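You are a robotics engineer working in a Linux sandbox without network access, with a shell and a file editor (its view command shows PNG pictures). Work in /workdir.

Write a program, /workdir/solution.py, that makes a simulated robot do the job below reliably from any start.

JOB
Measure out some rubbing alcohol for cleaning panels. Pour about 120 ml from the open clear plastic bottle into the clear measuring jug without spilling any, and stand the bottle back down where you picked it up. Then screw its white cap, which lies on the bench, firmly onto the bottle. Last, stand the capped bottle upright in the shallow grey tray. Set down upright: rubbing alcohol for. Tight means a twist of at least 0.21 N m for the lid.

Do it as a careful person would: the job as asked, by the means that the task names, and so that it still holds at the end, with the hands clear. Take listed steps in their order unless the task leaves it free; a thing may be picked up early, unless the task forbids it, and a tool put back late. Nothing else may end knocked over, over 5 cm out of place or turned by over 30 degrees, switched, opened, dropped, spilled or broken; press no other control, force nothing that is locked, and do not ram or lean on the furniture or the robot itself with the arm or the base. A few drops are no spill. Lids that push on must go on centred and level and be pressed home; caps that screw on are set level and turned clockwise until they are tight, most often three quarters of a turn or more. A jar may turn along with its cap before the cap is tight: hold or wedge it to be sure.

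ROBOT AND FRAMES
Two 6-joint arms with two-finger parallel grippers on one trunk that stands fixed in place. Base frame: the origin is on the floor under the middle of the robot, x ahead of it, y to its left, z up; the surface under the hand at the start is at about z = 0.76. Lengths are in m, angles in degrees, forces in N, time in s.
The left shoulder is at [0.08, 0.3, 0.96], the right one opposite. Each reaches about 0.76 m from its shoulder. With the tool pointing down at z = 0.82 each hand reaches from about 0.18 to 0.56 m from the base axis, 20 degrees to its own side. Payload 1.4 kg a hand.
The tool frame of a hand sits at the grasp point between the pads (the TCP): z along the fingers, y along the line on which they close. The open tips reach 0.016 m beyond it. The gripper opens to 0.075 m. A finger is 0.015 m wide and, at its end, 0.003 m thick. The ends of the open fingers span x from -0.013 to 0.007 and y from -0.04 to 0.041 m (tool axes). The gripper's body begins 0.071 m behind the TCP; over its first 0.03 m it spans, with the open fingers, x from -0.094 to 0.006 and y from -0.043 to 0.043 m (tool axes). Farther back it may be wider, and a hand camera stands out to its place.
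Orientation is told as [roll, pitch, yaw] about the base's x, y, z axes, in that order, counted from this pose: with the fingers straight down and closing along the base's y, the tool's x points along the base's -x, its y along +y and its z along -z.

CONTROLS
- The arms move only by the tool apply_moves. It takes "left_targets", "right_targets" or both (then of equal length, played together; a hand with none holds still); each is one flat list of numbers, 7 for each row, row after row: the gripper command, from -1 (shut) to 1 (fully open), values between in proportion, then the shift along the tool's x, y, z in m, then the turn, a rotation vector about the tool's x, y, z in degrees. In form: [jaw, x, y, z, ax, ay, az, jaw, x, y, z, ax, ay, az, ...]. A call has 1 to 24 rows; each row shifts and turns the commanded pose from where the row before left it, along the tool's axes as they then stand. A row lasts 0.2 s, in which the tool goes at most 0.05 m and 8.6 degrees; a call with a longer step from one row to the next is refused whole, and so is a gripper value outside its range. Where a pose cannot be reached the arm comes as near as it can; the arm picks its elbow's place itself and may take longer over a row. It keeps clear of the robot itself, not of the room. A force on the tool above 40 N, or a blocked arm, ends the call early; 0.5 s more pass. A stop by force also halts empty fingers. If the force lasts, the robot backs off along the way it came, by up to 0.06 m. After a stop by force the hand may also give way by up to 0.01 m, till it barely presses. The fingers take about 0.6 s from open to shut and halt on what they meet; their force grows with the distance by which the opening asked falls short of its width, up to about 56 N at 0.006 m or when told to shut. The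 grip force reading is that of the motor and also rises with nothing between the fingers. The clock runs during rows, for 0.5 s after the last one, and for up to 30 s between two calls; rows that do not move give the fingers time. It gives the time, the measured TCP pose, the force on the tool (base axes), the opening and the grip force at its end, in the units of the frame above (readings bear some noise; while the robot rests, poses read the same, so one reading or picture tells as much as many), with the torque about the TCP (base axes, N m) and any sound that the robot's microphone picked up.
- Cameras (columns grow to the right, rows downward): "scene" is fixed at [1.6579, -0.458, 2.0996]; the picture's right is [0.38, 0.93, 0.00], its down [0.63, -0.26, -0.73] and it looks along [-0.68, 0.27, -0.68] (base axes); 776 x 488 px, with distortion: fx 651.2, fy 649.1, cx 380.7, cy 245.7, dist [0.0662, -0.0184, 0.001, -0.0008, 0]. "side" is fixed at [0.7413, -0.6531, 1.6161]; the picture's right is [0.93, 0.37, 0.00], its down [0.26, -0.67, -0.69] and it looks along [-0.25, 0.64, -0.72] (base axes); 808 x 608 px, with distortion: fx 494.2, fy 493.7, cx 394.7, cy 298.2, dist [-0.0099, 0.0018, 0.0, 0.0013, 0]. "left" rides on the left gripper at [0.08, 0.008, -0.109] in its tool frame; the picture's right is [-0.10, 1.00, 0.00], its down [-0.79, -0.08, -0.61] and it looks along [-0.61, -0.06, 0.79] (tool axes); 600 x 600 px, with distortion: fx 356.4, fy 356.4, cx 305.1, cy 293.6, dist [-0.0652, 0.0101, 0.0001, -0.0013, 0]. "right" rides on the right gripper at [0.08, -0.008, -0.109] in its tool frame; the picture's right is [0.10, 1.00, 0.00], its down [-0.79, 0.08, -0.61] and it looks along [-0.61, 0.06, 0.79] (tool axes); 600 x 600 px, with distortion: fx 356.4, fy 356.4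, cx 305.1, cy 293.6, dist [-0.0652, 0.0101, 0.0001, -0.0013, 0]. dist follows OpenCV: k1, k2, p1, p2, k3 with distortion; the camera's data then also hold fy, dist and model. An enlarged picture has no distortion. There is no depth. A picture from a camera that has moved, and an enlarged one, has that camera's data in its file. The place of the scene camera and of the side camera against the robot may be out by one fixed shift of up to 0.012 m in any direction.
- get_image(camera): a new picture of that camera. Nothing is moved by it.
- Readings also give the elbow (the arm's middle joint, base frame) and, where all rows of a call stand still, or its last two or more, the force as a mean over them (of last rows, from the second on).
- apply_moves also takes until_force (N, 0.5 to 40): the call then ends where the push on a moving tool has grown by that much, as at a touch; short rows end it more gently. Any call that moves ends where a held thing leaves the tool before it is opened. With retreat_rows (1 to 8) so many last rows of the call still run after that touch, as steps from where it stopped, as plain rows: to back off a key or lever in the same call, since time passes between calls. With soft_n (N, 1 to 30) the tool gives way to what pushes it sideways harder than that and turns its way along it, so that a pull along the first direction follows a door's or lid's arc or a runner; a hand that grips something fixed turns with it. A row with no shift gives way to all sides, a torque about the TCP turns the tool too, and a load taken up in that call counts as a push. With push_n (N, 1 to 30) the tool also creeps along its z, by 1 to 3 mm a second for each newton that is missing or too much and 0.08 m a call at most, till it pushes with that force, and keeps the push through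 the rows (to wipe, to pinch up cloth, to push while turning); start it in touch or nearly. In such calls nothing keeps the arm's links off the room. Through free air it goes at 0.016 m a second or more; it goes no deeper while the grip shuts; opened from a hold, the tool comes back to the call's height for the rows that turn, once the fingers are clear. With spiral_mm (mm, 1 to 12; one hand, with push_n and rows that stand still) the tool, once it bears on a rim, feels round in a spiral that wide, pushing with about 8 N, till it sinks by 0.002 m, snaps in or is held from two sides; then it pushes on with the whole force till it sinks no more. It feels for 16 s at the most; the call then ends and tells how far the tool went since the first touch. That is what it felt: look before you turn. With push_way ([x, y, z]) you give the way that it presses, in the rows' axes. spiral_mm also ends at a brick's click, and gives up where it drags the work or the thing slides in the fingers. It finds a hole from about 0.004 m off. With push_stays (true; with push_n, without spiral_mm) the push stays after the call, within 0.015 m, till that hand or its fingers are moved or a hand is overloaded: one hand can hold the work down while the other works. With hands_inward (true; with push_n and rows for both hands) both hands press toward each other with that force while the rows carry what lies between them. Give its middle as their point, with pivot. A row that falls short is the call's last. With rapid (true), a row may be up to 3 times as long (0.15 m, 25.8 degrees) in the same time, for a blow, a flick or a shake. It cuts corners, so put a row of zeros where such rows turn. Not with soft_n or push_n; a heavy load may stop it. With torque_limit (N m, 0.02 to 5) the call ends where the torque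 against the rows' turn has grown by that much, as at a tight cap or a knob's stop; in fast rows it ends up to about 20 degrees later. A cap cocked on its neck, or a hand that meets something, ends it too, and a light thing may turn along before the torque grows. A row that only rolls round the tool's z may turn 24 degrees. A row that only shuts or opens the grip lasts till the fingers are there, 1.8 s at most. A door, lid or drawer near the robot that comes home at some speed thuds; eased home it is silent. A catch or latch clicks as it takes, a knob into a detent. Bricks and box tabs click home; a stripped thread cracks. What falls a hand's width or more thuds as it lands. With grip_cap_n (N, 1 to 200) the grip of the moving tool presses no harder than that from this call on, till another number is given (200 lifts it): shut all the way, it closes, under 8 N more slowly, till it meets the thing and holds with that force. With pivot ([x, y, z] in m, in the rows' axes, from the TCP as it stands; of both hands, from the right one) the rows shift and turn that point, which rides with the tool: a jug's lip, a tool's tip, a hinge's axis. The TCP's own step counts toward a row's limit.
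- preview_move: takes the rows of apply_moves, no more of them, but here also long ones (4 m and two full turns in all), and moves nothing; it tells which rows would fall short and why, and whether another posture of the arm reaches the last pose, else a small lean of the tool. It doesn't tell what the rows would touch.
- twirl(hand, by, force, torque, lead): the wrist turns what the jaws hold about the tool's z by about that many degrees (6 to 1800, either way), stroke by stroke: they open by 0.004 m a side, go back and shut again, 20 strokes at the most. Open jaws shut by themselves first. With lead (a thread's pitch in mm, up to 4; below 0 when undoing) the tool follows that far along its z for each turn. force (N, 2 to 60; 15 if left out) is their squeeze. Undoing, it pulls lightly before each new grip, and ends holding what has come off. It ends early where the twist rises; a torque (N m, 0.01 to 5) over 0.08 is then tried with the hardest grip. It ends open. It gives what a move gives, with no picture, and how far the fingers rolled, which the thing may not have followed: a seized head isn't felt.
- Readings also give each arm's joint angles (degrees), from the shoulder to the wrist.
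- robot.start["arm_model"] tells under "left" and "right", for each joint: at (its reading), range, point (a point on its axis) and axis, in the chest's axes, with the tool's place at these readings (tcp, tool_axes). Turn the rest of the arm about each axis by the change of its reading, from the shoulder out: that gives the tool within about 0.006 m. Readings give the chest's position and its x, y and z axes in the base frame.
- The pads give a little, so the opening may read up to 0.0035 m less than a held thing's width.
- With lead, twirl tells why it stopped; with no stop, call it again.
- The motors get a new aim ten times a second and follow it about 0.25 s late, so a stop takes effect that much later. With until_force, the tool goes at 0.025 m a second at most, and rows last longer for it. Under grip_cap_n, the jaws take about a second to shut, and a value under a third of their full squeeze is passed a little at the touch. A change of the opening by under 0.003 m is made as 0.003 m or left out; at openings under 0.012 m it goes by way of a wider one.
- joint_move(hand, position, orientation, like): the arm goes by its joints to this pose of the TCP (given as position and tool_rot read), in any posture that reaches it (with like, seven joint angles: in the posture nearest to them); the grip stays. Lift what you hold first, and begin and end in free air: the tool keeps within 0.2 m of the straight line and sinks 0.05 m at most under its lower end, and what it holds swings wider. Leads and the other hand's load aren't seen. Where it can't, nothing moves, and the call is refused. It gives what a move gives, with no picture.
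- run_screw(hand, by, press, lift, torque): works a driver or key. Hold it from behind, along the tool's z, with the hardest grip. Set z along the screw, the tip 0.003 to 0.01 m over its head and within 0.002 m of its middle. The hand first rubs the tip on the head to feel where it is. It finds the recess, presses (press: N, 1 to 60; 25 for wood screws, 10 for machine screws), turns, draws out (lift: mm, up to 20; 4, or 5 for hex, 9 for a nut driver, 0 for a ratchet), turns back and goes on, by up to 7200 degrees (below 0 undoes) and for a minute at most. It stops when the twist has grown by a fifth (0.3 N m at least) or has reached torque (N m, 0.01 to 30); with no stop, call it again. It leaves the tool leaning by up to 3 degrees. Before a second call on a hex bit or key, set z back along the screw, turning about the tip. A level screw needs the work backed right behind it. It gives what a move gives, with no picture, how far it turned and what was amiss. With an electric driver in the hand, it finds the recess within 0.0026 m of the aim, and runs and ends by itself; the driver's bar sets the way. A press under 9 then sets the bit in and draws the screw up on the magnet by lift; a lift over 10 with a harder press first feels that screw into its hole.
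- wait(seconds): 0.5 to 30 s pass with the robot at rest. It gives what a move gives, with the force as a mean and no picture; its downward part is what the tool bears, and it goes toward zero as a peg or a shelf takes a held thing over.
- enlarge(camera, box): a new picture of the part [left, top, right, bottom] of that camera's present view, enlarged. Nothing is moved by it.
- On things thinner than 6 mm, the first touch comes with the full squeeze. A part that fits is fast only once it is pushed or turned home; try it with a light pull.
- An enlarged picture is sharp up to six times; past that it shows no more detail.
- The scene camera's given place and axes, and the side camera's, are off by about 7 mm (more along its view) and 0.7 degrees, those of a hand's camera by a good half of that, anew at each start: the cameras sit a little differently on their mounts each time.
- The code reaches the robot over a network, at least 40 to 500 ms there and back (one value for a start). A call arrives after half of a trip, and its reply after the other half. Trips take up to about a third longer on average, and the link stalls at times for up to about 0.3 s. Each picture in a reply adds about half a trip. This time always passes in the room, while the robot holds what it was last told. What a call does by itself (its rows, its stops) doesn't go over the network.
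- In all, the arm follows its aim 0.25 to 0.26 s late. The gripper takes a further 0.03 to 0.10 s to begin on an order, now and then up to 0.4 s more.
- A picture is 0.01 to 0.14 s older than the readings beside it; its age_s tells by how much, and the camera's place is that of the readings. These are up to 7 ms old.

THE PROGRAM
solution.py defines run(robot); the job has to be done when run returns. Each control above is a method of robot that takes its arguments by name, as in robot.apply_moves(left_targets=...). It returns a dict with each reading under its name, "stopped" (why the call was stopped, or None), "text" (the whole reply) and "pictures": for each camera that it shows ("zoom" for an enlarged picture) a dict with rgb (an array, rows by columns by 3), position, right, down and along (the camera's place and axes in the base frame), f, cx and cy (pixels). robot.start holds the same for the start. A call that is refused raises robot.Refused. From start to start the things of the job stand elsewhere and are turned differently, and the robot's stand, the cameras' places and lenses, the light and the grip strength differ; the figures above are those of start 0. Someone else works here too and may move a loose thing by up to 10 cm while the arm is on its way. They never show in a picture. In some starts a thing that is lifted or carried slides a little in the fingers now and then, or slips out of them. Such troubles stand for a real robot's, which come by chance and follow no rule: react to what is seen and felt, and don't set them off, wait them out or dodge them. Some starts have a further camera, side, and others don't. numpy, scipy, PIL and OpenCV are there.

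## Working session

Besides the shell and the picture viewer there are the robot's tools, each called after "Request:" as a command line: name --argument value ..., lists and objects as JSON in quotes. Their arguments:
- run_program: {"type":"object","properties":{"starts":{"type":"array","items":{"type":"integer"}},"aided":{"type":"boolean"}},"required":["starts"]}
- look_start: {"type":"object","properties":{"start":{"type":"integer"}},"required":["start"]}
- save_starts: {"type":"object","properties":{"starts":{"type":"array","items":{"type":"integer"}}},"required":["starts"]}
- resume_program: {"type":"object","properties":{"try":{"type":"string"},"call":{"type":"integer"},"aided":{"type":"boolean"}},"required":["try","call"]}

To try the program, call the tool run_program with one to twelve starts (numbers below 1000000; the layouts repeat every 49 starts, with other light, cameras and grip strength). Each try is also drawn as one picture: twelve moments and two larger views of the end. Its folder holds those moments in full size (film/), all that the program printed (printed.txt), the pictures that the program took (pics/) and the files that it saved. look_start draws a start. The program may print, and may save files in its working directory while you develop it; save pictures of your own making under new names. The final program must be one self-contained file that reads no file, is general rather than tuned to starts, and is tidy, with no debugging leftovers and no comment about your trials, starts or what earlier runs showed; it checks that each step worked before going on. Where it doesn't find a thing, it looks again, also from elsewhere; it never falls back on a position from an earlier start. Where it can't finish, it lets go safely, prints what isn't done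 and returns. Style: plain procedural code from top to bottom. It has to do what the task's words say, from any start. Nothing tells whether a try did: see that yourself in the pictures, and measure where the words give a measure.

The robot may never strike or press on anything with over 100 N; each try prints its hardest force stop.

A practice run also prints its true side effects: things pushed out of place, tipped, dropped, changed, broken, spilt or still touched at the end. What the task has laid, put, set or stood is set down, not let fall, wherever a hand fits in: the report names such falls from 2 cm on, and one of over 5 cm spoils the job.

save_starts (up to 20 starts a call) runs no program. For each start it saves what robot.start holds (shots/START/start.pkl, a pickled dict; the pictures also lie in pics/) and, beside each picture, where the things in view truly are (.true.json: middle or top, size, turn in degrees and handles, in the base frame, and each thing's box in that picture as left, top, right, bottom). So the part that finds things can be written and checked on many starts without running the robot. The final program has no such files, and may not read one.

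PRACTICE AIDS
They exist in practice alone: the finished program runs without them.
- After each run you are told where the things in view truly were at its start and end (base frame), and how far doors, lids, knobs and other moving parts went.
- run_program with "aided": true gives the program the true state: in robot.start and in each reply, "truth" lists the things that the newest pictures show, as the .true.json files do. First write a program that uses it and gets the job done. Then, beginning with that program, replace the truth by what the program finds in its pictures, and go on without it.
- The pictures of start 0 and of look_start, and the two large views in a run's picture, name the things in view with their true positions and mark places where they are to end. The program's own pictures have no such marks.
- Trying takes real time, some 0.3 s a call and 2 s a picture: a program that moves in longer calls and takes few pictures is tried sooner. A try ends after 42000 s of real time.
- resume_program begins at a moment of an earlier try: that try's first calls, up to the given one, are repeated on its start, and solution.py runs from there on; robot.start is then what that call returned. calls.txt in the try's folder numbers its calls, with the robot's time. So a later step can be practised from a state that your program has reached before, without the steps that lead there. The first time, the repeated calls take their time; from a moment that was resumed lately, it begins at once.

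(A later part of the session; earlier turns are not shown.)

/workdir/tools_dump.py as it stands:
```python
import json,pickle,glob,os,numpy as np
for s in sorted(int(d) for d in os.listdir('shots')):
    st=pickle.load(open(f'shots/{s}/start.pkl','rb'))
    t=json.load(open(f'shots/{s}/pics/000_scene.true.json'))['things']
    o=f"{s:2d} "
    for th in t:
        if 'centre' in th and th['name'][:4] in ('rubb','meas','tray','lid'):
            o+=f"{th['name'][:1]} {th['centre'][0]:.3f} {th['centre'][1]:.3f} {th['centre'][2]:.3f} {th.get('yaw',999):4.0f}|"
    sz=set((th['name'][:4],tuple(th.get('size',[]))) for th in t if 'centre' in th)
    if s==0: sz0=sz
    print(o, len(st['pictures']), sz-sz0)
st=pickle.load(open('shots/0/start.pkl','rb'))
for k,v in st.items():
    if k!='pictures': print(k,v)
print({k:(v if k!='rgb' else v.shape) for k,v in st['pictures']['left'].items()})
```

```bash
cd /workdir; mkdir -p dev v; mv tools_dump.py dev/; cat > dev/montage.py <<'E'
import sys,pickle,numpy as np,cv2
cam=sys.argv[1]; ss=[int(a) for a in sys.argv[4:]]; cols=int(sys.argv[2]); sc=float(sys.argv[3])
ims=[]
for s in ss:
    st=pickle.load(open(f'shots/{s}/start.pkl','rb'))
    im=st['pictures'][cam]['rgb'][:,:,::-1].copy()
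    im=cv2.resize(im,None,fx=sc,fy=sc,interpolation=cv2.INTER_AREA)
    cv2.putText(im,str(s),(5,20),0,0.7,(0,0,255),2)
    ims.append(im)
H=max(i.shape[0] for i in ims);W=max(i.shape[1] for i in ims)
out=np.zeros((H*((len(ims)+cols-1)//cols),W*cols,3),np.uint8)
for k,i in enumerate(ims):
    out[(k//cols)*H:(k//cols)*H+i.shape[0],(k%cols)*W:(k%cols)*W+i.shape[1]]=i
cv2.imwrite(f'v/m_{cam}.png',out)
E
python3 dev/montage.py scene 3 0.75 1 2 3 4 5 6 7 8 9 10 11 12;  python3 dev/montage.py side 3 0.65 1 2 3 4 5 6 7 8 9 10 11 12
python3 - <<'E'
import pickle,numpy as np
np.set_printoptions(precision=2,suppress=True,linewidth=200)
for s in range(0,60,2):
    st=pickle.load(open(f'shots/{s}/start.pkl','rb'))
    p=st['pictures']
    print(s,[ (p[c]['position'],round(p[c]['f']),p[c]['rgb'].shape[:2]) for c in ('scene','side')],p['left']['f'],p['left']['rgb'].shape[:2],st['left_position'],st['chest position'])
E
```

```text
0 [(array([ 1.66, -0.46,  2.1 ]), 651, (488, 776)), (array([ 0.74, -0.65,  1.62]), 494, (608, 808))] 356.4 (600, 600) [0.3982, 0.2979, 0.8946] [-0.0001, 0.0, 0.96]
2 [(array([ 0.56, -0.13,  1.93]), 439, (488, 776)), (array([ 1.32, -0.12,  1.18]), 763, (608, 808))] 356.4 (600, 600) [0.3067, 0.3024, 0.8851] [-0.0001, 0.0001, 0.9601]
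4 [(array([ 0.91, -0.88,  1.62]), 388, (488, 776)), (array([0.57, 0.59, 1.62]), 815, (608, 808))] 356.4 (600, 600) [0.3989, 0.2995, 0.886] [-0.0001, 0.0001, 0.96]
6 [(array([ 0.42, -0.19,  1.98]), 399, (488, 776)), (array([ 1.22, -0.46,  1.35]), 696, (608, 808))] 356.4 (600, 600) [0.3972, 0.3004, 0.8874] [-0.0001, 0.0001, 0.9599]
8 [(array([ 0.95, -0.97,  1.79]), 543, (488, 776)), (array([0.84, 0.96, 1.79]), 815, (608, 808))] 356.4 (600, 600) [0.3968, 0.2979, 0.8851] [-0.0001, -0.0, 0.9598]
10 [(array([ 0.57, -0.23,  1.95]), 404, (488, 776)), (array([1.12, 0.49, 1.16]), 815, (608, 808))] 356.4 (600, 600) [0.3971, 0.3028, 0.8852] [0.0002, -0.0001, 0.9601]
12 [(array([0.89, 0.58, 1.46]), 651, (488, 776)), (array([ 1.27, -0.3 ,  1.47]), 739, (608, 808))] 356.4 (600, 600) [0.3975, 0.2978, 0.8858] [0.0, -0.0001, 0.9601]
14 [(array([0.91, 0.33, 1.73]), 651, (488, 776)), (array([ 0.52, -0.63,  1.76]), 487, (608, 808))] 356.4 (600, 600) [0.3063, 0.299, 0.8846] [0.0, -0.0002, 0.9601]
16 [(array([1.14, 0.78, 1.71]), 651, (488, 776)), (array([ 1.46, -0.44,  1.71]), 815, (608, 808))] 356.4 (600, 600) [0.3976, 0.2992, 0.8856] [0.0002, 0.0002, 0.96]
18 [(array([ 1.35, -0.15,  1.79]), 651, (488, 776)), (array([ 1.47, -1.38,  2.33]), 815, (608, 808))] 356.4 (600, 600) [0.3943, 0.3009, 0.8907] [0.0002, -0.0002, 0.96]
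20 [(array([ 0.48, -0.24,  2.04]), 450, (488, 776)), (array([1.09, 0.93, 1.34]), 815, (608, 808))] 356.4 (600, 600) [0.3963, 0.297, 0.8854] [0.0001, 0.0001, 0.96]
22 [(array([0.38, 0.12, 1.91]), 583, (488, 776)), (array([ 1.02, -1.03,  1.48]), 784, (608, 808))] 356.4 (600, 600) [0.4975, 0.2958, 0.8854] [0.0003, 0.0001, 0.9602]
24 [(array([ 0.52, -0.12,  1.96]), 522, (488, 776)), (array([ 1.28, -0.3 ,  1.18]), 699, (608, 808))] 356.4 (600, 600) [0.394, 0.2977, 0.8914] [-0.0, -0.0003, 0.9601]
26 [(array([ 0.63, -0.1 ,  2.01]), 650, (488, 776)), (array([ 1.23, -0.73,  1.38]), 632, (608, 808))] 356.4 (600, 600) [0.399, 0.3005, 0.8855] [-0.0002, -0.0001, 0.9602]
28 [(array([ 1.2 , -0.78,  1.74]), 591, (488, 776)), (array([1.22, 0.81, 1.74]), 815, (608, 808))] 356.4 (600, 600) [0.3963, 0.2978, 0.8855] [0.0002, 0.0001, 0.96]
30 [(array([1.03, 0.71, 1.81]), 651, (488, 776)), (array([0.29, 0.87, 1.8 ]), 815, (608, 808))] 356.4 (600, 600) [0.3982, 0.3008, 0.8853] [-0.0001, 0.0001, 0.9599]
32 [(array([-0.93, -0.87,  1.98]), 651, (488, 776)), (array([1.39, 0.33, 1.76]), 815, (608, 808))] 356.4 (600, 600) [0.3994, 0.3006, 0.8846] [-0.0, -0.0, 0.9601]
34 [(array([ 0.04, -0.56,  1.72]), 512, (488, 776)), (array([ 0.05, -1.27,  2.16]), 815, (608, 808))] 356.4 (600, 600) [0.3991, 0.2978, 0.8847] [-0.0001, -0.0001, 0.96]
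36 [(array([ 1.14, -1.18,  2.12]), 651, (488, 776)), (array([ 1.66, -0.32,  2.12]), 815, (608, 808))] 356.4 (600, 600) [0.3072, 0.3002, 0.8846] [0.0, 0.0, 0.96]
38 [(array([0.83, 0.88, 1.8 ]), 651, (488, 776)), (array([ 1.3 , -1.  ,  2.05]), 815, (608, 808))] 356.4 (600, 600) [0.3083, 0.3003, 0.8851] [0.0001, 0.0002, 0.9603]
40 [(array([0.9 , 0.54, 1.41]), 651, (488, 776)), (array([ 1.08, -0.27,  1.41]), 639, (608, 808))] 356.4 (600, 600) [0.3936, 0.3028, 0.8927] [-0.0002, 0.0, 0.9602]
42 [(array([ 1.17, -0.71,  1.92]), 596, (488, 776)), (array([0.44, 0.04, 2.01]), 754, (608, 808))] 356.4 (600, 600) [0.3976, 0.3034, 0.8862] [-0.0002, -0.0, 0.96]
44 [(array([ 0.8 , -1.02,  1.83]), 543, (488, 776)), (array([0.98, 1.2 , 2.08]), 815, (608, 808))] 356.4 (600, 600) [0.3978, 0.3005, 0.8862] [-0.0001, 0.0001, 0.9599]
46 [(array([ 1.76, -0.33,  1.93]), 651, (488, 776)), (array([ 0.97, -0.95,  1.71]), 726, (608, 808))] 356.4 (600, 600) [0.3977, 0.2988, 0.8851] [-0.0, 0.0, 0.9599]
48 [(array([1.43, 0.43, 1.71]), 651, (488, 776)), (array([ 1.06, -0.65,  1.52]), 539, (608, 808))] 356.4 (600, 600) [0.393, 0.3023, 0.8895] [0.0001, -0.0001, 0.9601]
50 [(array([1.06, 0.52, 1.53]), 651, (488, 776)), (array([1.82, 0.47, 1.94]), 815, (608, 808))] 356.4 (600, 600) [0.3977, 0.2992, 0.8846] [0.0002, -0.0, 0.9598]
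52 [(array([ 1.69, -0.01,  2.12]), 651, (488, 776)), (array([ 0.54, -0.07,  1.95]), 674, (608, 808))] 356.4 (600, 600) [0.3979, 0.3015, 0.886] [0.0001, -0.0, 0.9601]
54 [(array([ 0.6 , -0.19,  1.92]), 455, (488, 776)), (array([ 1.25, -0.34,  1.28]), 715, (608, 808))] 356.4 (600, 600) [0.3084, 0.2995, 0.8948] [-0.0002, -0.0, 0.9601]
56 [(array([1.2 , 0.83, 1.66]), 651, (488, 776)), (array([ 1.54, -0.47,  2.17]), 815, (608, 808))] 356.4 (600, 600) [0.3986, 0.3014, 0.8851] [0.0, 0.0001, 0.9601]
58 [(array([0.46, 0.05, 2.  ]), 651, (488, 776)), (array([ 1.57, -1.1 ,  1.5 ]), 815, (608, 808))] 356.4 (600, 600) [0.3974, 0.3006, 0.8848] [-0.0002, -0.0001, 0.96]
```

View /workdir/v/m_scene.png

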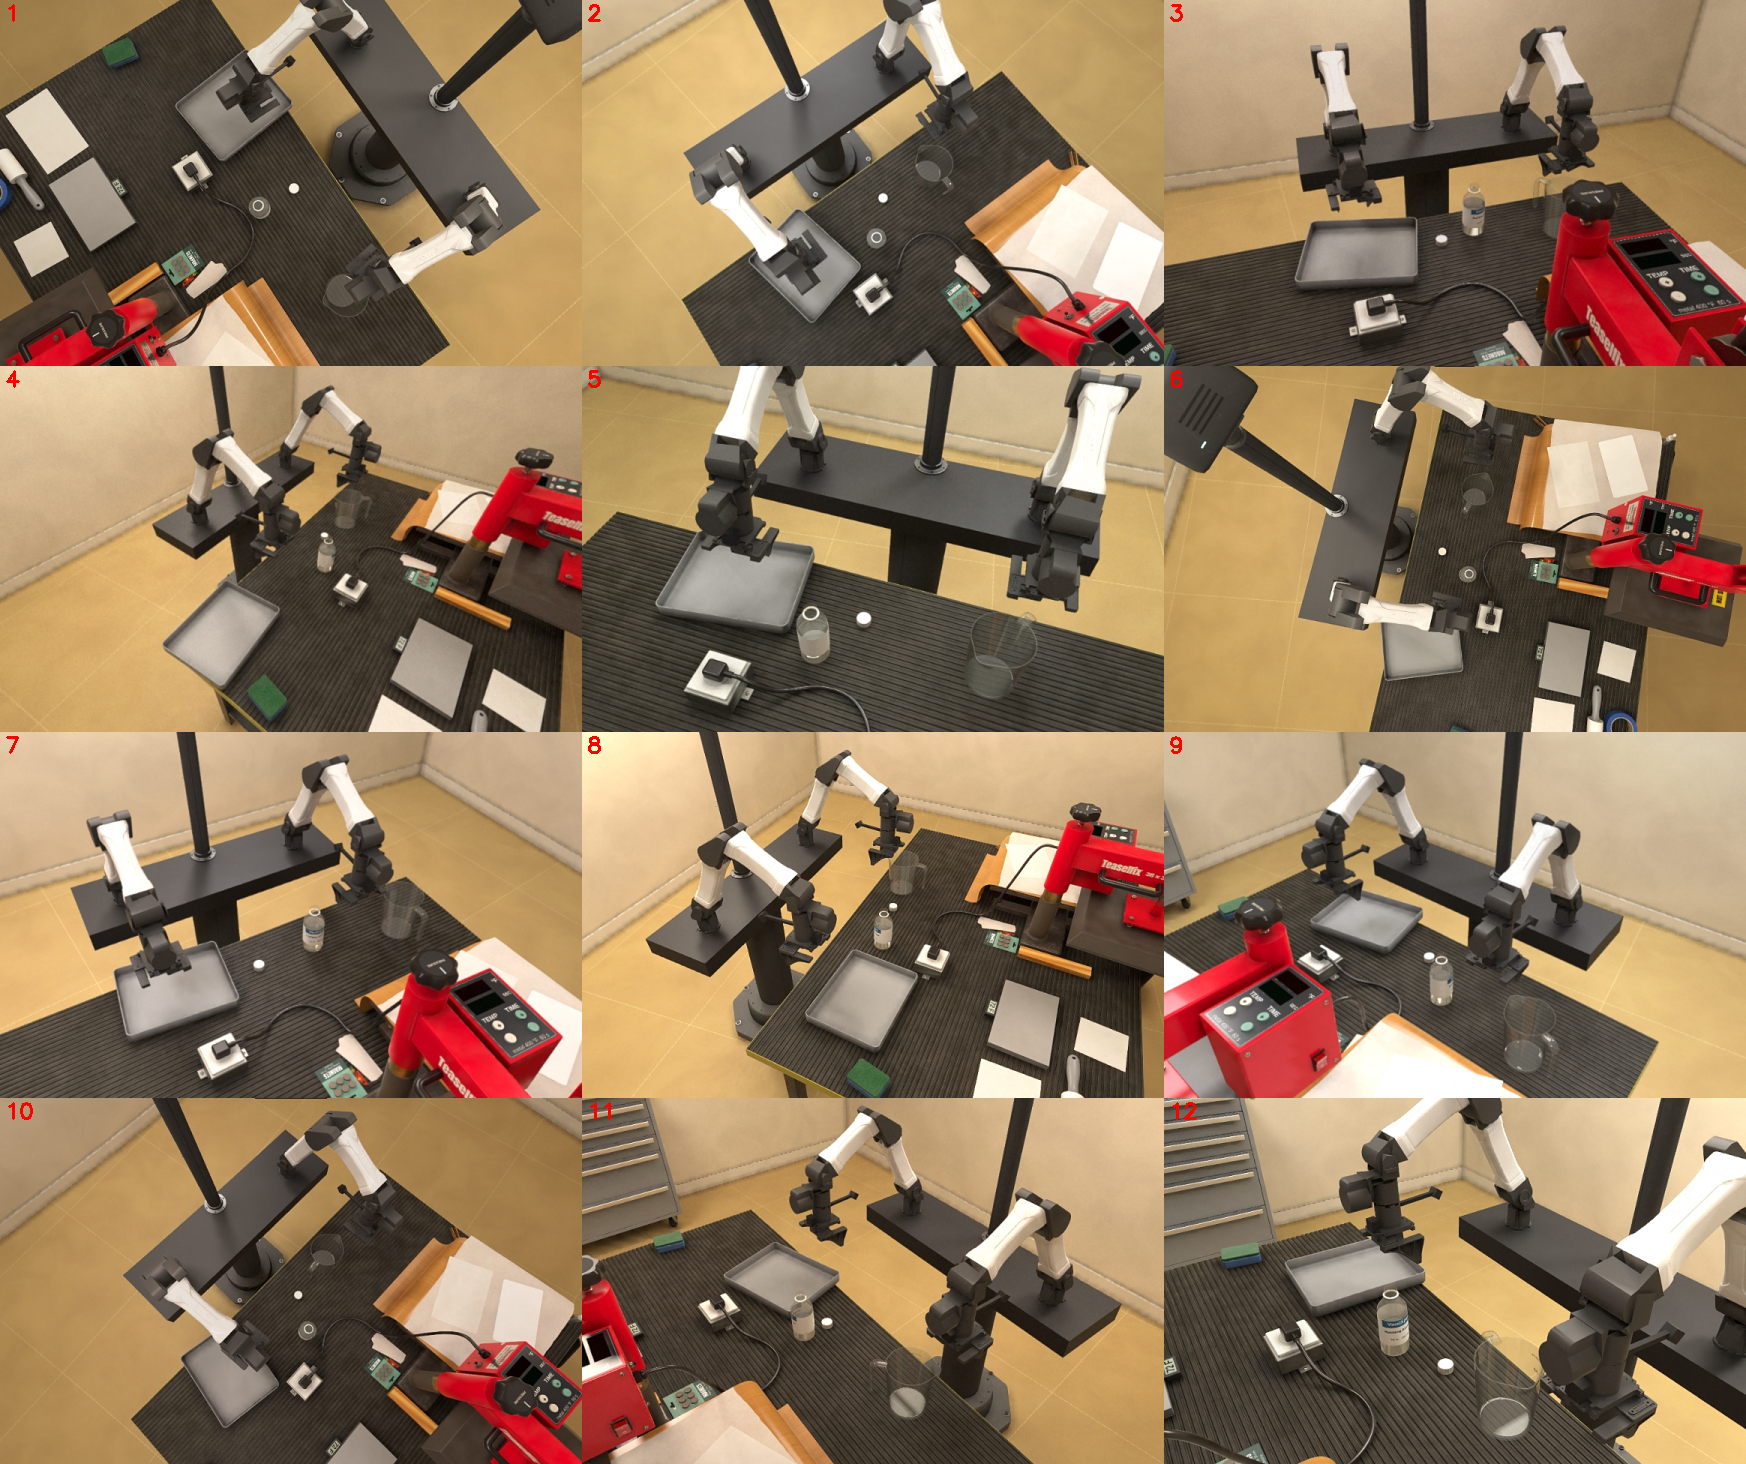

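View /workdir/v/m_side.png

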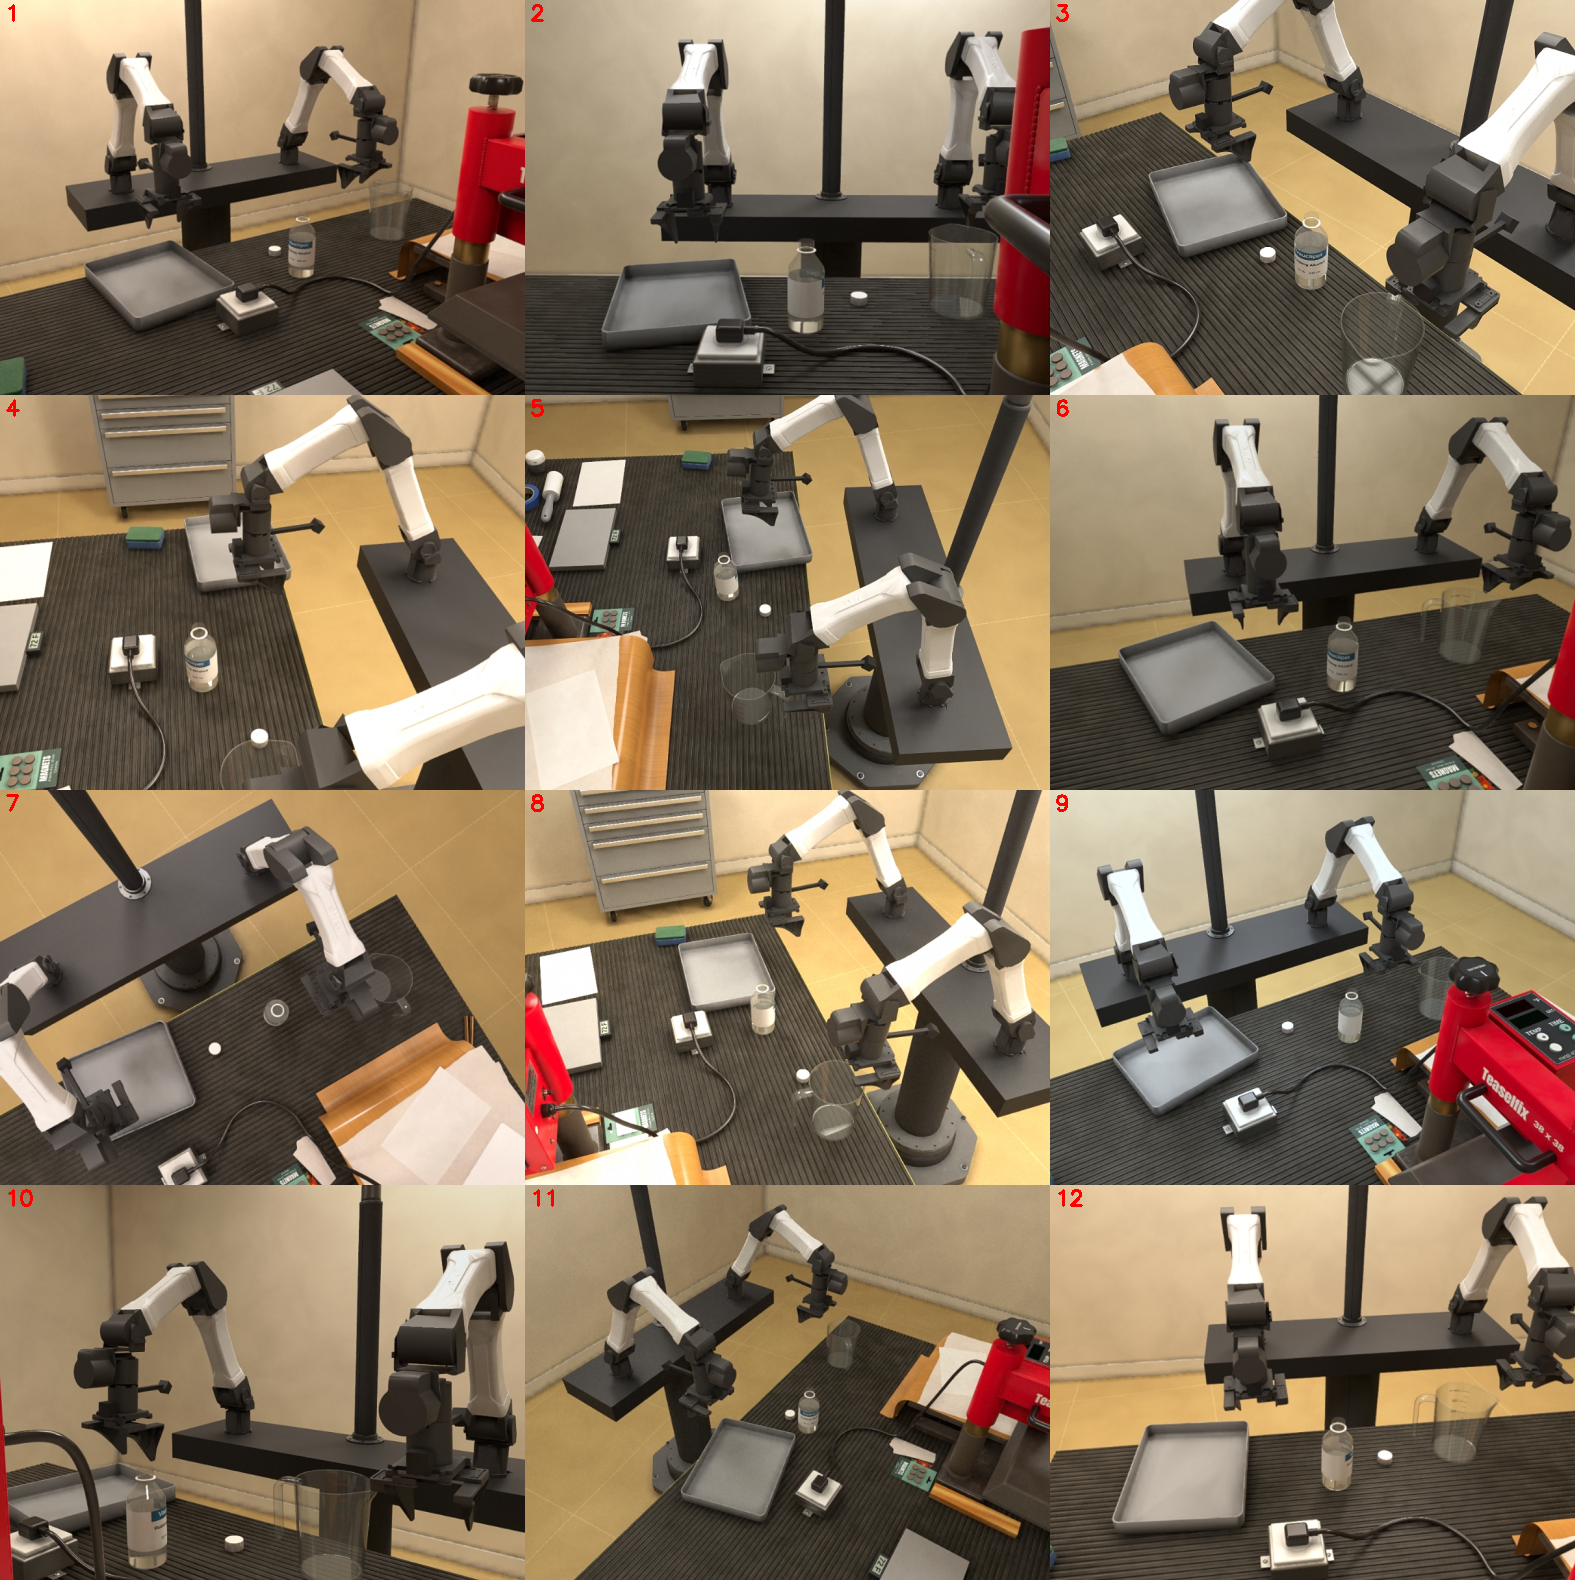

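```bash
cd /workdir; cat > dev/kin.py <<'E'
import numpy as np
from scipy.spatial.transform import Rotation as Rot
DOWN = np.diag([-1.0, 1.0, -1.0])
UP = np.array([0, 0, 1.0])
def rot(axis, deg):
    a = np.asarray(axis, float)
    return Rot.from_rotvec(a / np.linalg.norm(a) * np.radians(deg)).as_matrix()
def rpy2R(rpy):
    return Rot.from_euler('xyz', rpy, degrees=True).as_matrix() @ DOWN
def R2rpy(R):
    return Rot.from_matrix(R @ DOWN).as_euler('xyz', degrees=True)
def rotvec(R):
    return Rot.from_matrix(R).as_rotvec()
IDX=[0,1,3,4,5,6]
class Arm:
    def __init__(s, start, hand):
        m = start['arm_model'][hand]
        c = np.array(start['chest position'])
        s.at = np.array(m['at'])[IDX]; s.rng = np.array(m['range'])[IDX]
        s.pt = np.array(m['point'])[IDX] + c
        s.ax = np.array(m['axis'])[IDX]; s.ax /= np.linalg.norm(s.ax, axis=1)[:, None]
        s.tcp = np.array(m['tcp']) + c
        s.R0 = Rot.from_matrix(np.array(m['tool_axes']).T).as_matrix()
        s.K=[np.array([[0,-a[2],a[1]],[a[2],0,-a[0]],[-a[1],a[0],0]]) for a in s.ax]
        s.KK=[k@k for k in s.K]
    def fk(s, q):
        R = np.eye(3); t = np.zeros(3); P = []; A = []
        d=np.radians(q-s.at)
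        for i in range(6):
            P.append(R @ s.pt[i] + t); A.append(R @ s.ax[i])
            Ri = np.eye(3)+np.sin(d[i])*s.K[i]+(1-np.cos(d[i]))*s.KK[i]
            t = t + R @ (s.pt[i] - Ri @ s.pt[i]); R = R @ Ri
        return R @ s.tcp + t, R @ s.R0, np.array(P), np.array(A)
    def ik(s, p, R, q0=None, it=60):
        q = (s.at if q0 is None else np.array(q0)).copy()
        for _ in range(it):
            pp, RR, P, A = s.fk(q)
            e = np.r_[p - pp, 0.2 * rotvec(R @ RR.T)]
            if np.linalg.norm(e) < 1e-4: break
            J = np.r_[np.cross(A, pp - P).T, 0.2 * A.T]
            dq = np.degrees(J.T @ np.linalg.solve(J @ J.T + 1e-4 * np.eye(6), e))
            dq *= min(1, 25 / np.abs(dq).max())
            q = np.clip(q + dq, s.rng[:, 0], s.rng[:, 1])
        return q, np.linalg.norm(e)
    def margin(s,q):
        return np.minimum(q-s.rng[:,0],s.rng[:,1]-q).min()
def side_R(az, pitch, roll=0):
    """tool pointing toward azimuth az, pitch degrees below horizontal"""
    return rot(UP, az) @ rot([0,1,0], pitch-90) @ DOWN @ rot(UP, roll)
E
cat > dev/reach.py <<'E'
import sys; sys.path.insert(0,'dev')
from kin import *
import pickle,json
np.set_printoptions(precision=3,suppress=True,linewidth=200)
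st=pickle.load(open('shots/0/start.pkl','rb'))
L=Arm(st,'left');Rr=Arm(st,'right')
print(L.R0, rpy2R(st['left_tool_rot']))
print(np.linalg.norm(np.diff(L.pt,axis=0),axis=1), L.R0.T@(L.pt-L.tcp).T)
for z in (0.768,0.83,0.88,0.925,0.96,1.0):
  for pitch in (90,80,70,60,45,30,15):
    ok=[]
    for r in np.arange(0.15,0.85,0.01):
        q,e=L.ik(np.array([0.06+r,0.3,z]),side_R(0,pitch))
        if e<5e-4 and L.margin(q)>3 and q[2]>15: ok.append(r)
    print(z,pitch,(round(min(ok),2),round(max(ok),2)) if ok else None,end=' | ')
  print()
for r in (0.3,0.4,0.45,0.47): print(L.ik(np.array([0.06+r,0.3,0.768]),side_R(0,90)))
E
python3 dev/reach.py
```

```text
[[-1.     0.007  0.004]
 [ 0.007  1.    -0.007]
 [-0.004 -0.007 -1.   ]] [[-1.     0.007  0.003]
 [ 0.007  1.    -0.007]
 [-0.003 -0.007 -1.   ]]
[0.046 0.264 0.252 0.084 0.053] [[ 0.338  0.318  0.2   -0.044 -0.083 -0.044]
 [-0.    -0.001 -0.002 -0.001  0.    -0.   ]
 [-0.026 -0.067 -0.303 -0.24  -0.166 -0.131]]
0.768 90 (np.float64(0.15), np.float64(0.48)) | 0.768 80 (np.float64(0.15), np.float64(0.53)) | 0.768 70 (np.float64(0.15), np.float64(0.57)) | 0.768 60 (np.float64(0.2), np.float64(0.61)) | 0.768 45 (np.float64(0.26), np.float64(0.67)) | 0.768 30 (np.float64(0.32), np.float64(0.72)) | 0.768 15 (np.float64(0.47), np.float64(0.74)) | 
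0.83 90 (np.float64(0.15), np.float64(0.47)) | 0.83 80 (np.float64(0.15), np.float64(0.52)) | 0.83 70 (np.float64(0.15), np.float64(0.56)) | 0.83 60 (np.float64(0.15), np.float64(0.6)) | 0.83 45 (np.float64(0.23), np.float64(0.67)) | 0.83 30 (np.float64(0.31), np.float64(0.72)) | 0.83 15 (np.float64(0.4), np.float64(0.75)) | 
0.88 90 (np.float64(0.15), np.float64(0.45)) | 0.88 80 (np.float64(0.15), np.float64(0.5)) | 0.88 70 (np.float64(0.15), np.float64(0.55)) | 0.88 60 (np.float64(0.15), np.float64(0.59)) | 0.88 45 (np.float64(0.15), np.float64(0.66)) | 0.88 30 (np.float64(0.27), np.float64(0.71)) | 0.88 15 (np.float64(0.34), np.float64(0.75)) | 
0.925 90 (np.float64(0.15), np.float64(0.42)) | 0.925 80 (np.float64(0.15), np.float64(0.48)) | 0.925 70 (np.float64(0.15), np.float64(0.53)) | 0.925 60 (np.float64(0.15), np.float64(0.57)) | 0.925 45 (np.float64(0.15), np.float64(0.64)) | 0.925 30 (np.float64(0.18), np.float64(0.7)) | 0.925 15 (np.float64(0.31), np.float64(0.75)) | 
0.96 90 (np.float64(0.15), np.float64(0.39)) | 0.96 80 (np.float64(0.15), np.float64(0.46)) | 0.96 70 (np.float64(0.15), np.float64(0.51)) | 0.96 60 (np.float64(0.15), np.float64(0.56)) | 0.96 45 (np.float64(0.15), np.float64(0.63)) | 0.96 30 (np.float64(0.16), np.float64(0.69)) | 0.96 15 (np.float64(0.22), np.float64(0.74)) | 
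1.0 90 (np.float64(0.15), np.float64(0.33)) | 1.0 80 (np.float64(0.15), np.float64(0.42)) | 1.0 70 (np.float64(0.15), np.float64(0.49)) | 1.0 60 (np.float64(0.15), np.float64(0.54)) | 1.0 45 (np.float64(0.15), np.float64(0.61)) | 1.0 30 (np.float64(0.15), np.float64(0.68)) | 1.0 15 (np.float64(0.2), np.float64(0.73)) | 
(array([  0.012,  32.48 , 115.013,  32.502,  90.004,   0.003]), np.float64(1.6004601578150146e-05))
(array([ 0.01 , 50.143, 82.25 , 47.6  , 90.004,  0.001]), np.float64(2.2570672207092468e-05))
(array([ 0.009, 62.105, 59.001, 58.889, 90.004,  0.001]), np.float64(9.389227263635707e-06))
(array([ 0.009, 68.834, 45.668, 65.482, 90.004,  0.001]), np.float64(7.187814133861389e-05))
```

```bash
cd /workdir; cat > dev/x1.py <<'E'
import pickle
def run(robot):
    st=robot.start
    arms={h:Arm(st,h) for h in ('left','right')}
    T={t['name'][:4]:t for t in st['truth'] if 'centre' in t} if isinstance(st['truth'],list) else None
    print(type(st['truth']), str(st['truth'])[:600])
    log=[]
    def show(tag,r,h='left'):
        print(tag,r['t'],r[h+'_position'],r[h+'_tool_rot'],r[h+'_wrist_force'],r[h+'_joint angles'],r['stopped'],list(r.get('pictures',{})))
    b=np.array(T['rubb']['centre']); j=np.array(T['meas']['centre'])
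    r=robot.apply_moves(left_targets=[1,0,0,-0.04,0,0,0]*2); show('up',r); print(r['text']); print(list(r))
    az=np.degrees(np.arctan2(b[1]-0.3,b[0]-0.06))
    a=np.array([np.cos(np.radians(az)),np.sin(np.radians(az)),0])
    def jm(p,R,tag):
        print('want',np.round(p,4),np.round(R2rpy(R),1),arms['left'].ik(p,R))
        try:
            r=robot.joint_move(hand='left',position=list(map(float,p)),orientation=list(map(float,R2rpy(R))))
        except robot.Refused as e:
            print('refused',e); return
        show(tag,r)
        r=robot.get_image(camera='left'); print(list(r)); log.append((tag,r))
    jm(np.array([0.36,0.2,1.02]),side_R(az,80),'high')
    jm(np.r_[b[:2],0.97]-0.1*a,side_R(az,60),'mid')
    jm(np.r_[b[:2],0.88]-0.1*a,side_R(az,40),'side')
    jm(np.r_[b[:2],0.84]-0.07*a,side_R(az,30),'side2')
    r=robot.enlarge(camera='left',box=[150,100,450,400]); log.append(('zoom',r)); print({k:(v if k!='rgb' else v.shape) for k,v in r['pictures']['zoom'].items()})
    for c in ('scene','side'):
        log.append((c,robot.get_image(camera=c)))
    jm(np.r_[b[:2],0.97]-0.12*a,side_R(az,55),'mid')
    az=np.degrees(np.arctan2(j[1]-0.3,j[0]-0.06))
    a=np.array([np.cos(np.radians(az)),np.sin(np.radians(az)),0])
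    jm(np.r_[j[:2],0.97]-0.14*a,side_R(az,60),'jug')
    jm(np.r_[j[:2],0.86]-0.14*a,side_R(az,40),'jug2')
    r=robot.enlarge(camera='left',box=[150,100,450,400]); log.append(('zoom',r))
    pickle.dump(log,open('log.pkl','wb'))
E
cat dev/kin.py dev/x1.py > solution.py
```

```text
(no output)
```

Request:
run_program --starts '[0]' --aided true

```text
start 0: the program ran to its end; ended at 15 s after 19 calls; force stops 0; side effects: none; picture: runs/004_start0/film.png
truly, at the start (base frame, m): rubbing alcohol bottle middle [0.474, 0.085, 0.839], turned -140.0 degrees; measuring jug middle [0.569, 0.324, 0.832], turned -126.0 degrees; tray for finished work top [0.5, -0.27, 0.764], turned -90.0 degrees; tray for finished work middle [0.5, -0.27, 0.777], turned -90.0 degrees; lid middle [0.48, -0.03, 0.768], turned -90.0 degrees; press plug middle [0.715, -0.25, 0.814], turned -180.0 degrees
truly, at the end (base frame, m): rubbing alcohol bottle middle [0.474, 0.085, 0.839], turned -140.0 degrees; measuring jug middle [0.569, 0.324, 0.832], turned -126.0 degrees; tray for finished work top [0.5, -0.27, 0.764], turned -90.0 degrees; tray for finished work middle [0.5, -0.27, 0.777], turned -90.0 degrees; lid middle [0.48, -0.03, 0.768], turned -90.0 degrees; press plug middle [0.715, -0.25, 0.814], turned -180.0 degrees
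]
want [0.3853 0.1311 0.97  ] [  0.  -30.  -27.4] (array([ 2.74477750e+01,  2.90069042e+00,  1.06217116e+02,  4.08799809e+01,
        9.00038858e+01, -4.50659045e-03]), np.float64(3.991652776876713e-07))
mid 4.0 [0.3862, 0.1302, 0.9684] [-0.3, -29.5, -27.4] [2.7, -1.3, 2.7] [27.4, 3.6, 0.0, 105.6, 41.2, 89.7, 0.0] None []
['stopped', 'text', 'taken', 'truth', 'pictures']
want [0.3853 0.1311 0.88  ] [  0.  -50.  -27.4] (array([ 2.74478065e+01, -1.68000148e+00,  1.43560516e+02, -1.18829486e+01,
        9.00039505e+01, -4.50414721e-03]), np.float64(1.1893134562777486e-06))
side 5.8 [0.3862, 0.13, 0.8789] [-0.2, -49.4, -27.2] [4.3, -2.3, -1.3] [27.5, -1.0, 0.0, 142.8, -11.2, 90.1, 0.2] None []
['stopped', 'text', 'taken', 'truth', 'pictures']
want [0.4119 0.1173 0.84  ] [  0.  -60.  -27.4] (array([ 2.74479794e+01,  1.39091934e+01,  1.49639489e+02, -4.35517628e+01,
        9.00043369e+01, -4.42657196e-03]), np.float64(3.812339874139241e-06))
side2 7.4 [0.413, 0.1158, 0.8439] [-0.2, -60.3, -27.1] [-0.6, 0.2, 2.0] [27.7, 13.3, 0.0, 149.3, -42.8, 90.3, 0.3] None []
['stopped', 'text', 'taken', 'truth', 'pictures']
{'position': array([0.2977, 0.1852, 0.8279]), 'right': array([0.4971, 0.8639, 0.0813]), 'down': array([-0.1578, -0.0021,  0.9875]), 'along': array([ 0.8533, -0.5037,  0.1353]), 'f': 691.1, 'cx': 309.5, 'cy': 388.5, 'age_s': 0.037, 'rgb': (600, 600, 3)}
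want [0.3675 0.1403 0.97  ] [ -0.  -35.  -27.4] (array([ 2.74477753e+01, -5.56988534e+00,  1.16315337e+02,  3.42522304e+01,
        9.00038794e+01, -4.51979800e-03]), np.float64(8.165287228525929e-07))
mid 10.6 [0.3666, 0.1405, 0.9642] [0.0, -34.3, -27.6] [-0.3, -0.2, -1.4] [27.5, -5.0, 0.0, 116.9, 33.9, 89.9, -0.1] None []
['stopped', 'text', 'taken', 'truth', 'pictures']
want [0.4292 0.3174 0.97  ] [  0.  -30.    2.7] (array([-2.68670354e+00,  3.56596989e+00,  1.05512601e+02,  4.09188570e+01,
        9.00084544e+01,  3.29590229e-03]), np.float64(1.8577860421051257e-06))
jug 12.3 [0.4282, 0.317, 0.9711] [0.3, -30.2, 2.2] [-6.6, 0.5, -3.9] [-2.5, 3.2, 0.0, 105.7, 40.9, 90.1, -0.3] None []
['stopped', 'text', 'taken', 'truth', 'pictures']
want [0.4292 0.3174 0.86  ] [ -0.  -50.    2.7] (array([-2.68488956e+00,  2.73939521e+00,  1.45114126e+02, -1.78557965e+01,
        9.00122587e+01,  2.42821788e-03]), np.float64(1.2017474605049132e-06))
jug2 14.2 [0.4312, 0.3176, 0.8614] [-0.1, -49.6, 2.7] [4.2, -0.3, 0.0] [-2.8, 3.0, 0.0, 144.2, -16.8, 89.7, -0.1] None []
['stopped', 'text', 'taken', 'truth', 'pictures']
```

```bash
cd /workdir; ls -R runs/004_start0 | head -80; head -c 3500 runs/004_start0/printed.txt; cat runs/004_start0/calls.txt
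```

```text
runs/004_start0:
calls.txt
film
film.png
log.pkl
pics
printed.txt
solution.py

runs/004_start0/film:
00_0s.png
01_0s.png
02_6s.png
03_6s.png
04_6s.png
05_9s.png
06_9s.png
07_14s.png
08_14s.png
09_14s.png
10_15s.png
11_15s.png

runs/004_start0/pics:
000_left.json
000_left.png
000_right.json
000_right.png
000_scene.json
000_scene.png
000_side.json
000_side.png
003_left.json
003_left.png
005_left.json
005_left.png
008_left.json
008_left.png
010_left.json
010_left.png
011_zoom.json
011_zoom.png
012_scene.json
012_scene.png
013_side.json
013_side.png
015_left.json
015_left.png
017_left.json
017_left.png
020_left.json
020_left.png
021_zoom.json
021_zoom.png
<class 'list'> [{'name': 'rubbing alcohol bottle', 'centre': [0.474, 0.085, 0.839], 'size': [0.062, 0.062, 0.158], 'yaw': -140.0, 'tilt': 0, 'foot_top_z': [0.76, 0.918]}, {'name': 'measuring jug', 'centre': [0.569, 0.324, 0.832], 'size': [0.173, 0.12, 0.145], 'yaw': -126.0, 'tilt': 0, 'foot_top_z': [0.76, 0.905], 'handles': [[0.522, 0.26, 0.84]]}, {'name': 'tray for finished work', 'top': [0.5, -0.27, 0.764], 'size': [0.284, 0.224], 'yaw': -90.0}, {'name': 'tray for finished work', 'centre': [0.5, -0.27, 0.777], 'size': [0.3, 0.24, 0.035], 'yaw': -90.0, 'tilt': 0, 'foot_top_z': [0.76, 0.795]}, {'name': 'lid'
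up 1.1 [0.3969, 0.2982, 0.9694] [-0.4, 0.7, -0.4] [-3.8, -0.3, -2.4] [0.1, 25.0, 0.0, 76.5, 79.2, 89.6, -0.2] None []
t: 1.1
left_position: [0.3969, 0.2982, 0.9694]
left_tool_rot: [-0.4, 0.7, -0.4]
left_wrist_force: [-3.8, -0.3, -2.4]
left_torque: [0.0, -0.06, -0.01]
left_finger_gap: 0.0749
left_finger_force: 0.1
left_joint angles: [0.1, 25.0, 0.0, 76.5, 79.2, 89.6, -0.2]
left_elbow: [0.192, 0.3001, 1.1988]
right_position: [0.4002, -0.3007, 0.8894]
right_tool_rot: [0.5, -0.5, 0.0]
right_wrist_force: [-0.3, 0.3, 0.5]
right_torque: [0.01, 0.03, 0.02]
right_finger_gap: 0.0749
right_finger_force: 0.0
right_joint angles: [-0.3, 26.6, 0.0, 92.2, 60.7, 89.5, -0.3]
right_elbow: [0.1982, -0.3011, 1.196]
left joints allow a turn about the tool's z of: [120.0, -120.0]
chest position: [-0.0001, 0.0, 0.96]
chest axes: [[1.0, 0.0, 0.0], [0.0, 1.0, 0.0], [0.0, 0.0, 1.0]]
['stopped', 'text', 't', 'left_position', 'left_tool_rot', 'left_wrist_force', 'left_torque', 'left_finger_gap', 'left_finger_force', 'left_joint angles', 'left_elbow', 'right_position', 'right_tool_rot', 'right_wrist_force', 'right_torque', 'right_finger_gap', 'right_finger_force', 'right_joint angles', 'right_elbow', "left joints allow a turn about the tool's z of", 'chest position', 'chest axes', 'truth', 'pictures']
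want [0.36 0.2  1.02] [  0.  -10.  -27.4] (array([18.8347162 , 10.83395966, 82.6480995 , 76.61989607, 88.51432411,
       -8.48825466]), np.float64(5.061966096333722e-05))
high 2.3 [0.362, 0.1998, 1.0203] [0.1, -10.0, -27.0] [7.2, -2.8, 2.5] [18.8, 11.3, 0.0, 82.0, 76.8, 88.7, -8.1] None []
['stopped', 'text', 'taken', 'truth', 'pictures']
want [0.3853 0.1311 0.97  ] [  0.  -30.  -27.4] (array([ 2.74477750e+01,  2.90069042e+00,  1.06217116e+02,  4.08799809e+01,
        9.00038858e+01, -4.50659045e-03]), np.float64(3.991652776876713e-07))
mid 4.0 [0.3862, 0.1302, 0.9684] [-0.3, -29.5, -27.4] [2.7, -1.3, 2.7] [27.4, 3.6, 0.0, 105.6, 41.2, 89.7, 0.0] None []
['stopped', 'text', 'taken', 'truth', 'pictures']
want [0.3853 0.1311 0.88  ] [  0.  -50.  -27.4] (array([ 2.74478065e+01, -1.68000148e+00,  1.43560516e+02, -1.18829486e+01,
        9.00039505e+01, -4.50414721e-03]), np.float64(1.1893134562777486e-06))
side 5.8 [0.3862, 0.13, 0.8789] [-0.2, -49.4, -27.2] [4.3, -2.3, -1.3] [27.5, -1.0, 0.0, 142.8, -11.2, 90.1, 0.2] None []
['stopped', 'text', 'taken', 'truth', 'pictures']
want [0.4119 0.1173 0.84  ] [  0.  -60.  -27.4] (array([ 2.74479794e+01,  1.39091934e+01,  1.49639489e+02, -4.35517628e+01,
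        9.00043369e+01, -4.42657196e-03]), np.float64(3.812339874139241e-06))
side2 7.4 [0.413, 0.1158, 0.8439] [-0.2, -60.3, -27.1] [-0.6, 0.2, 2.0] [27.7, 13.3, 0.0, 149.3, -42.8, 90.3, 0.3] None []
['stopped', 'text', 'taken', 'truth', 'pictures']
{'position': array([0.2977, 0.1852, 0.8279]), 'right': array([0.4971, 0.8639, 0.0813]), 'down': array([-0.1578, -0.0021,  0.9871 1.1 s apply_moves
2 2.3 s joint_move
3 2.6 s get_image
4 4.0 s joint_move
5 4.3 s get_image
6 5.8 s joint_move
7 6.1 s get_image
8 7.4 s joint_move
9 7.7 s get_image
10 8.1 s enlarge
11 8.5 s get_image
12 9.0 s get_image
13 10.6 s joint_move
14 10.8 s get_image
15 12.3 s joint_move
16 12.6 s get_image
17 14.2 s joint_move
18 14.5 s get_image
19 14.9 s enlarge
```

```bash
cd /workdir; cat > dev/mont.py <<'E'
#!/usr/bin/env python3
"""mont.py out cols size files...  (hand-camera pictures are turned upright with suffix ^)"""
import sys,numpy as np,cv2,os
out=sys.argv[1]; cols=int(sys.argv[2]); S=int(sys.argv[3]); ims=[]
for f in sys.argv[4:]:
    flip=f.endswith('^'); f=f.rstrip('^')
    im=cv2.imread(f)
    if im is None: continue
    if flip: im=im[::-1,::-1].copy()
    sc=S/im.shape[1]
    im=cv2.resize(im,None,fx=sc,fy=sc,interpolation=cv2.INTER_AREA if sc<1 else cv2.INTER_CUBIC)
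    cv2.putText(im,(f.split('/')[1][:14]+' ' if f.startswith('runs') else '')+os.path.basename(f)[:-4],(5,15),0,0.45,(0,0,255),1)
    ims.append(im)
H=max(i.shape[0] for i in ims);W=max(i.shape[1] for i in ims)
o=np.zeros((H*((len(ims)+cols-1)//cols),W*cols,3),np.uint8)
for k,i in enumerate(ims):
    o[(k//cols)*H:(k//cols)*H+i.shape[0],(k%cols)*W:(k%cols)*W+i.shape[1]]=i
cv2.imwrite(out,o)
E
P=runs/004_start0/pics; python3 dev/mont.py v/a.png 3 600 $P/003_left.png^ $P/005_left.png^ $P/008_left.png^ $P/010_left.png^ $P/011_zoom.png^ $P/015_left.png^ $P/017_left.png^ $P/020_left.png^ $P/021_zoom.png^
```

```text
(no output)
```

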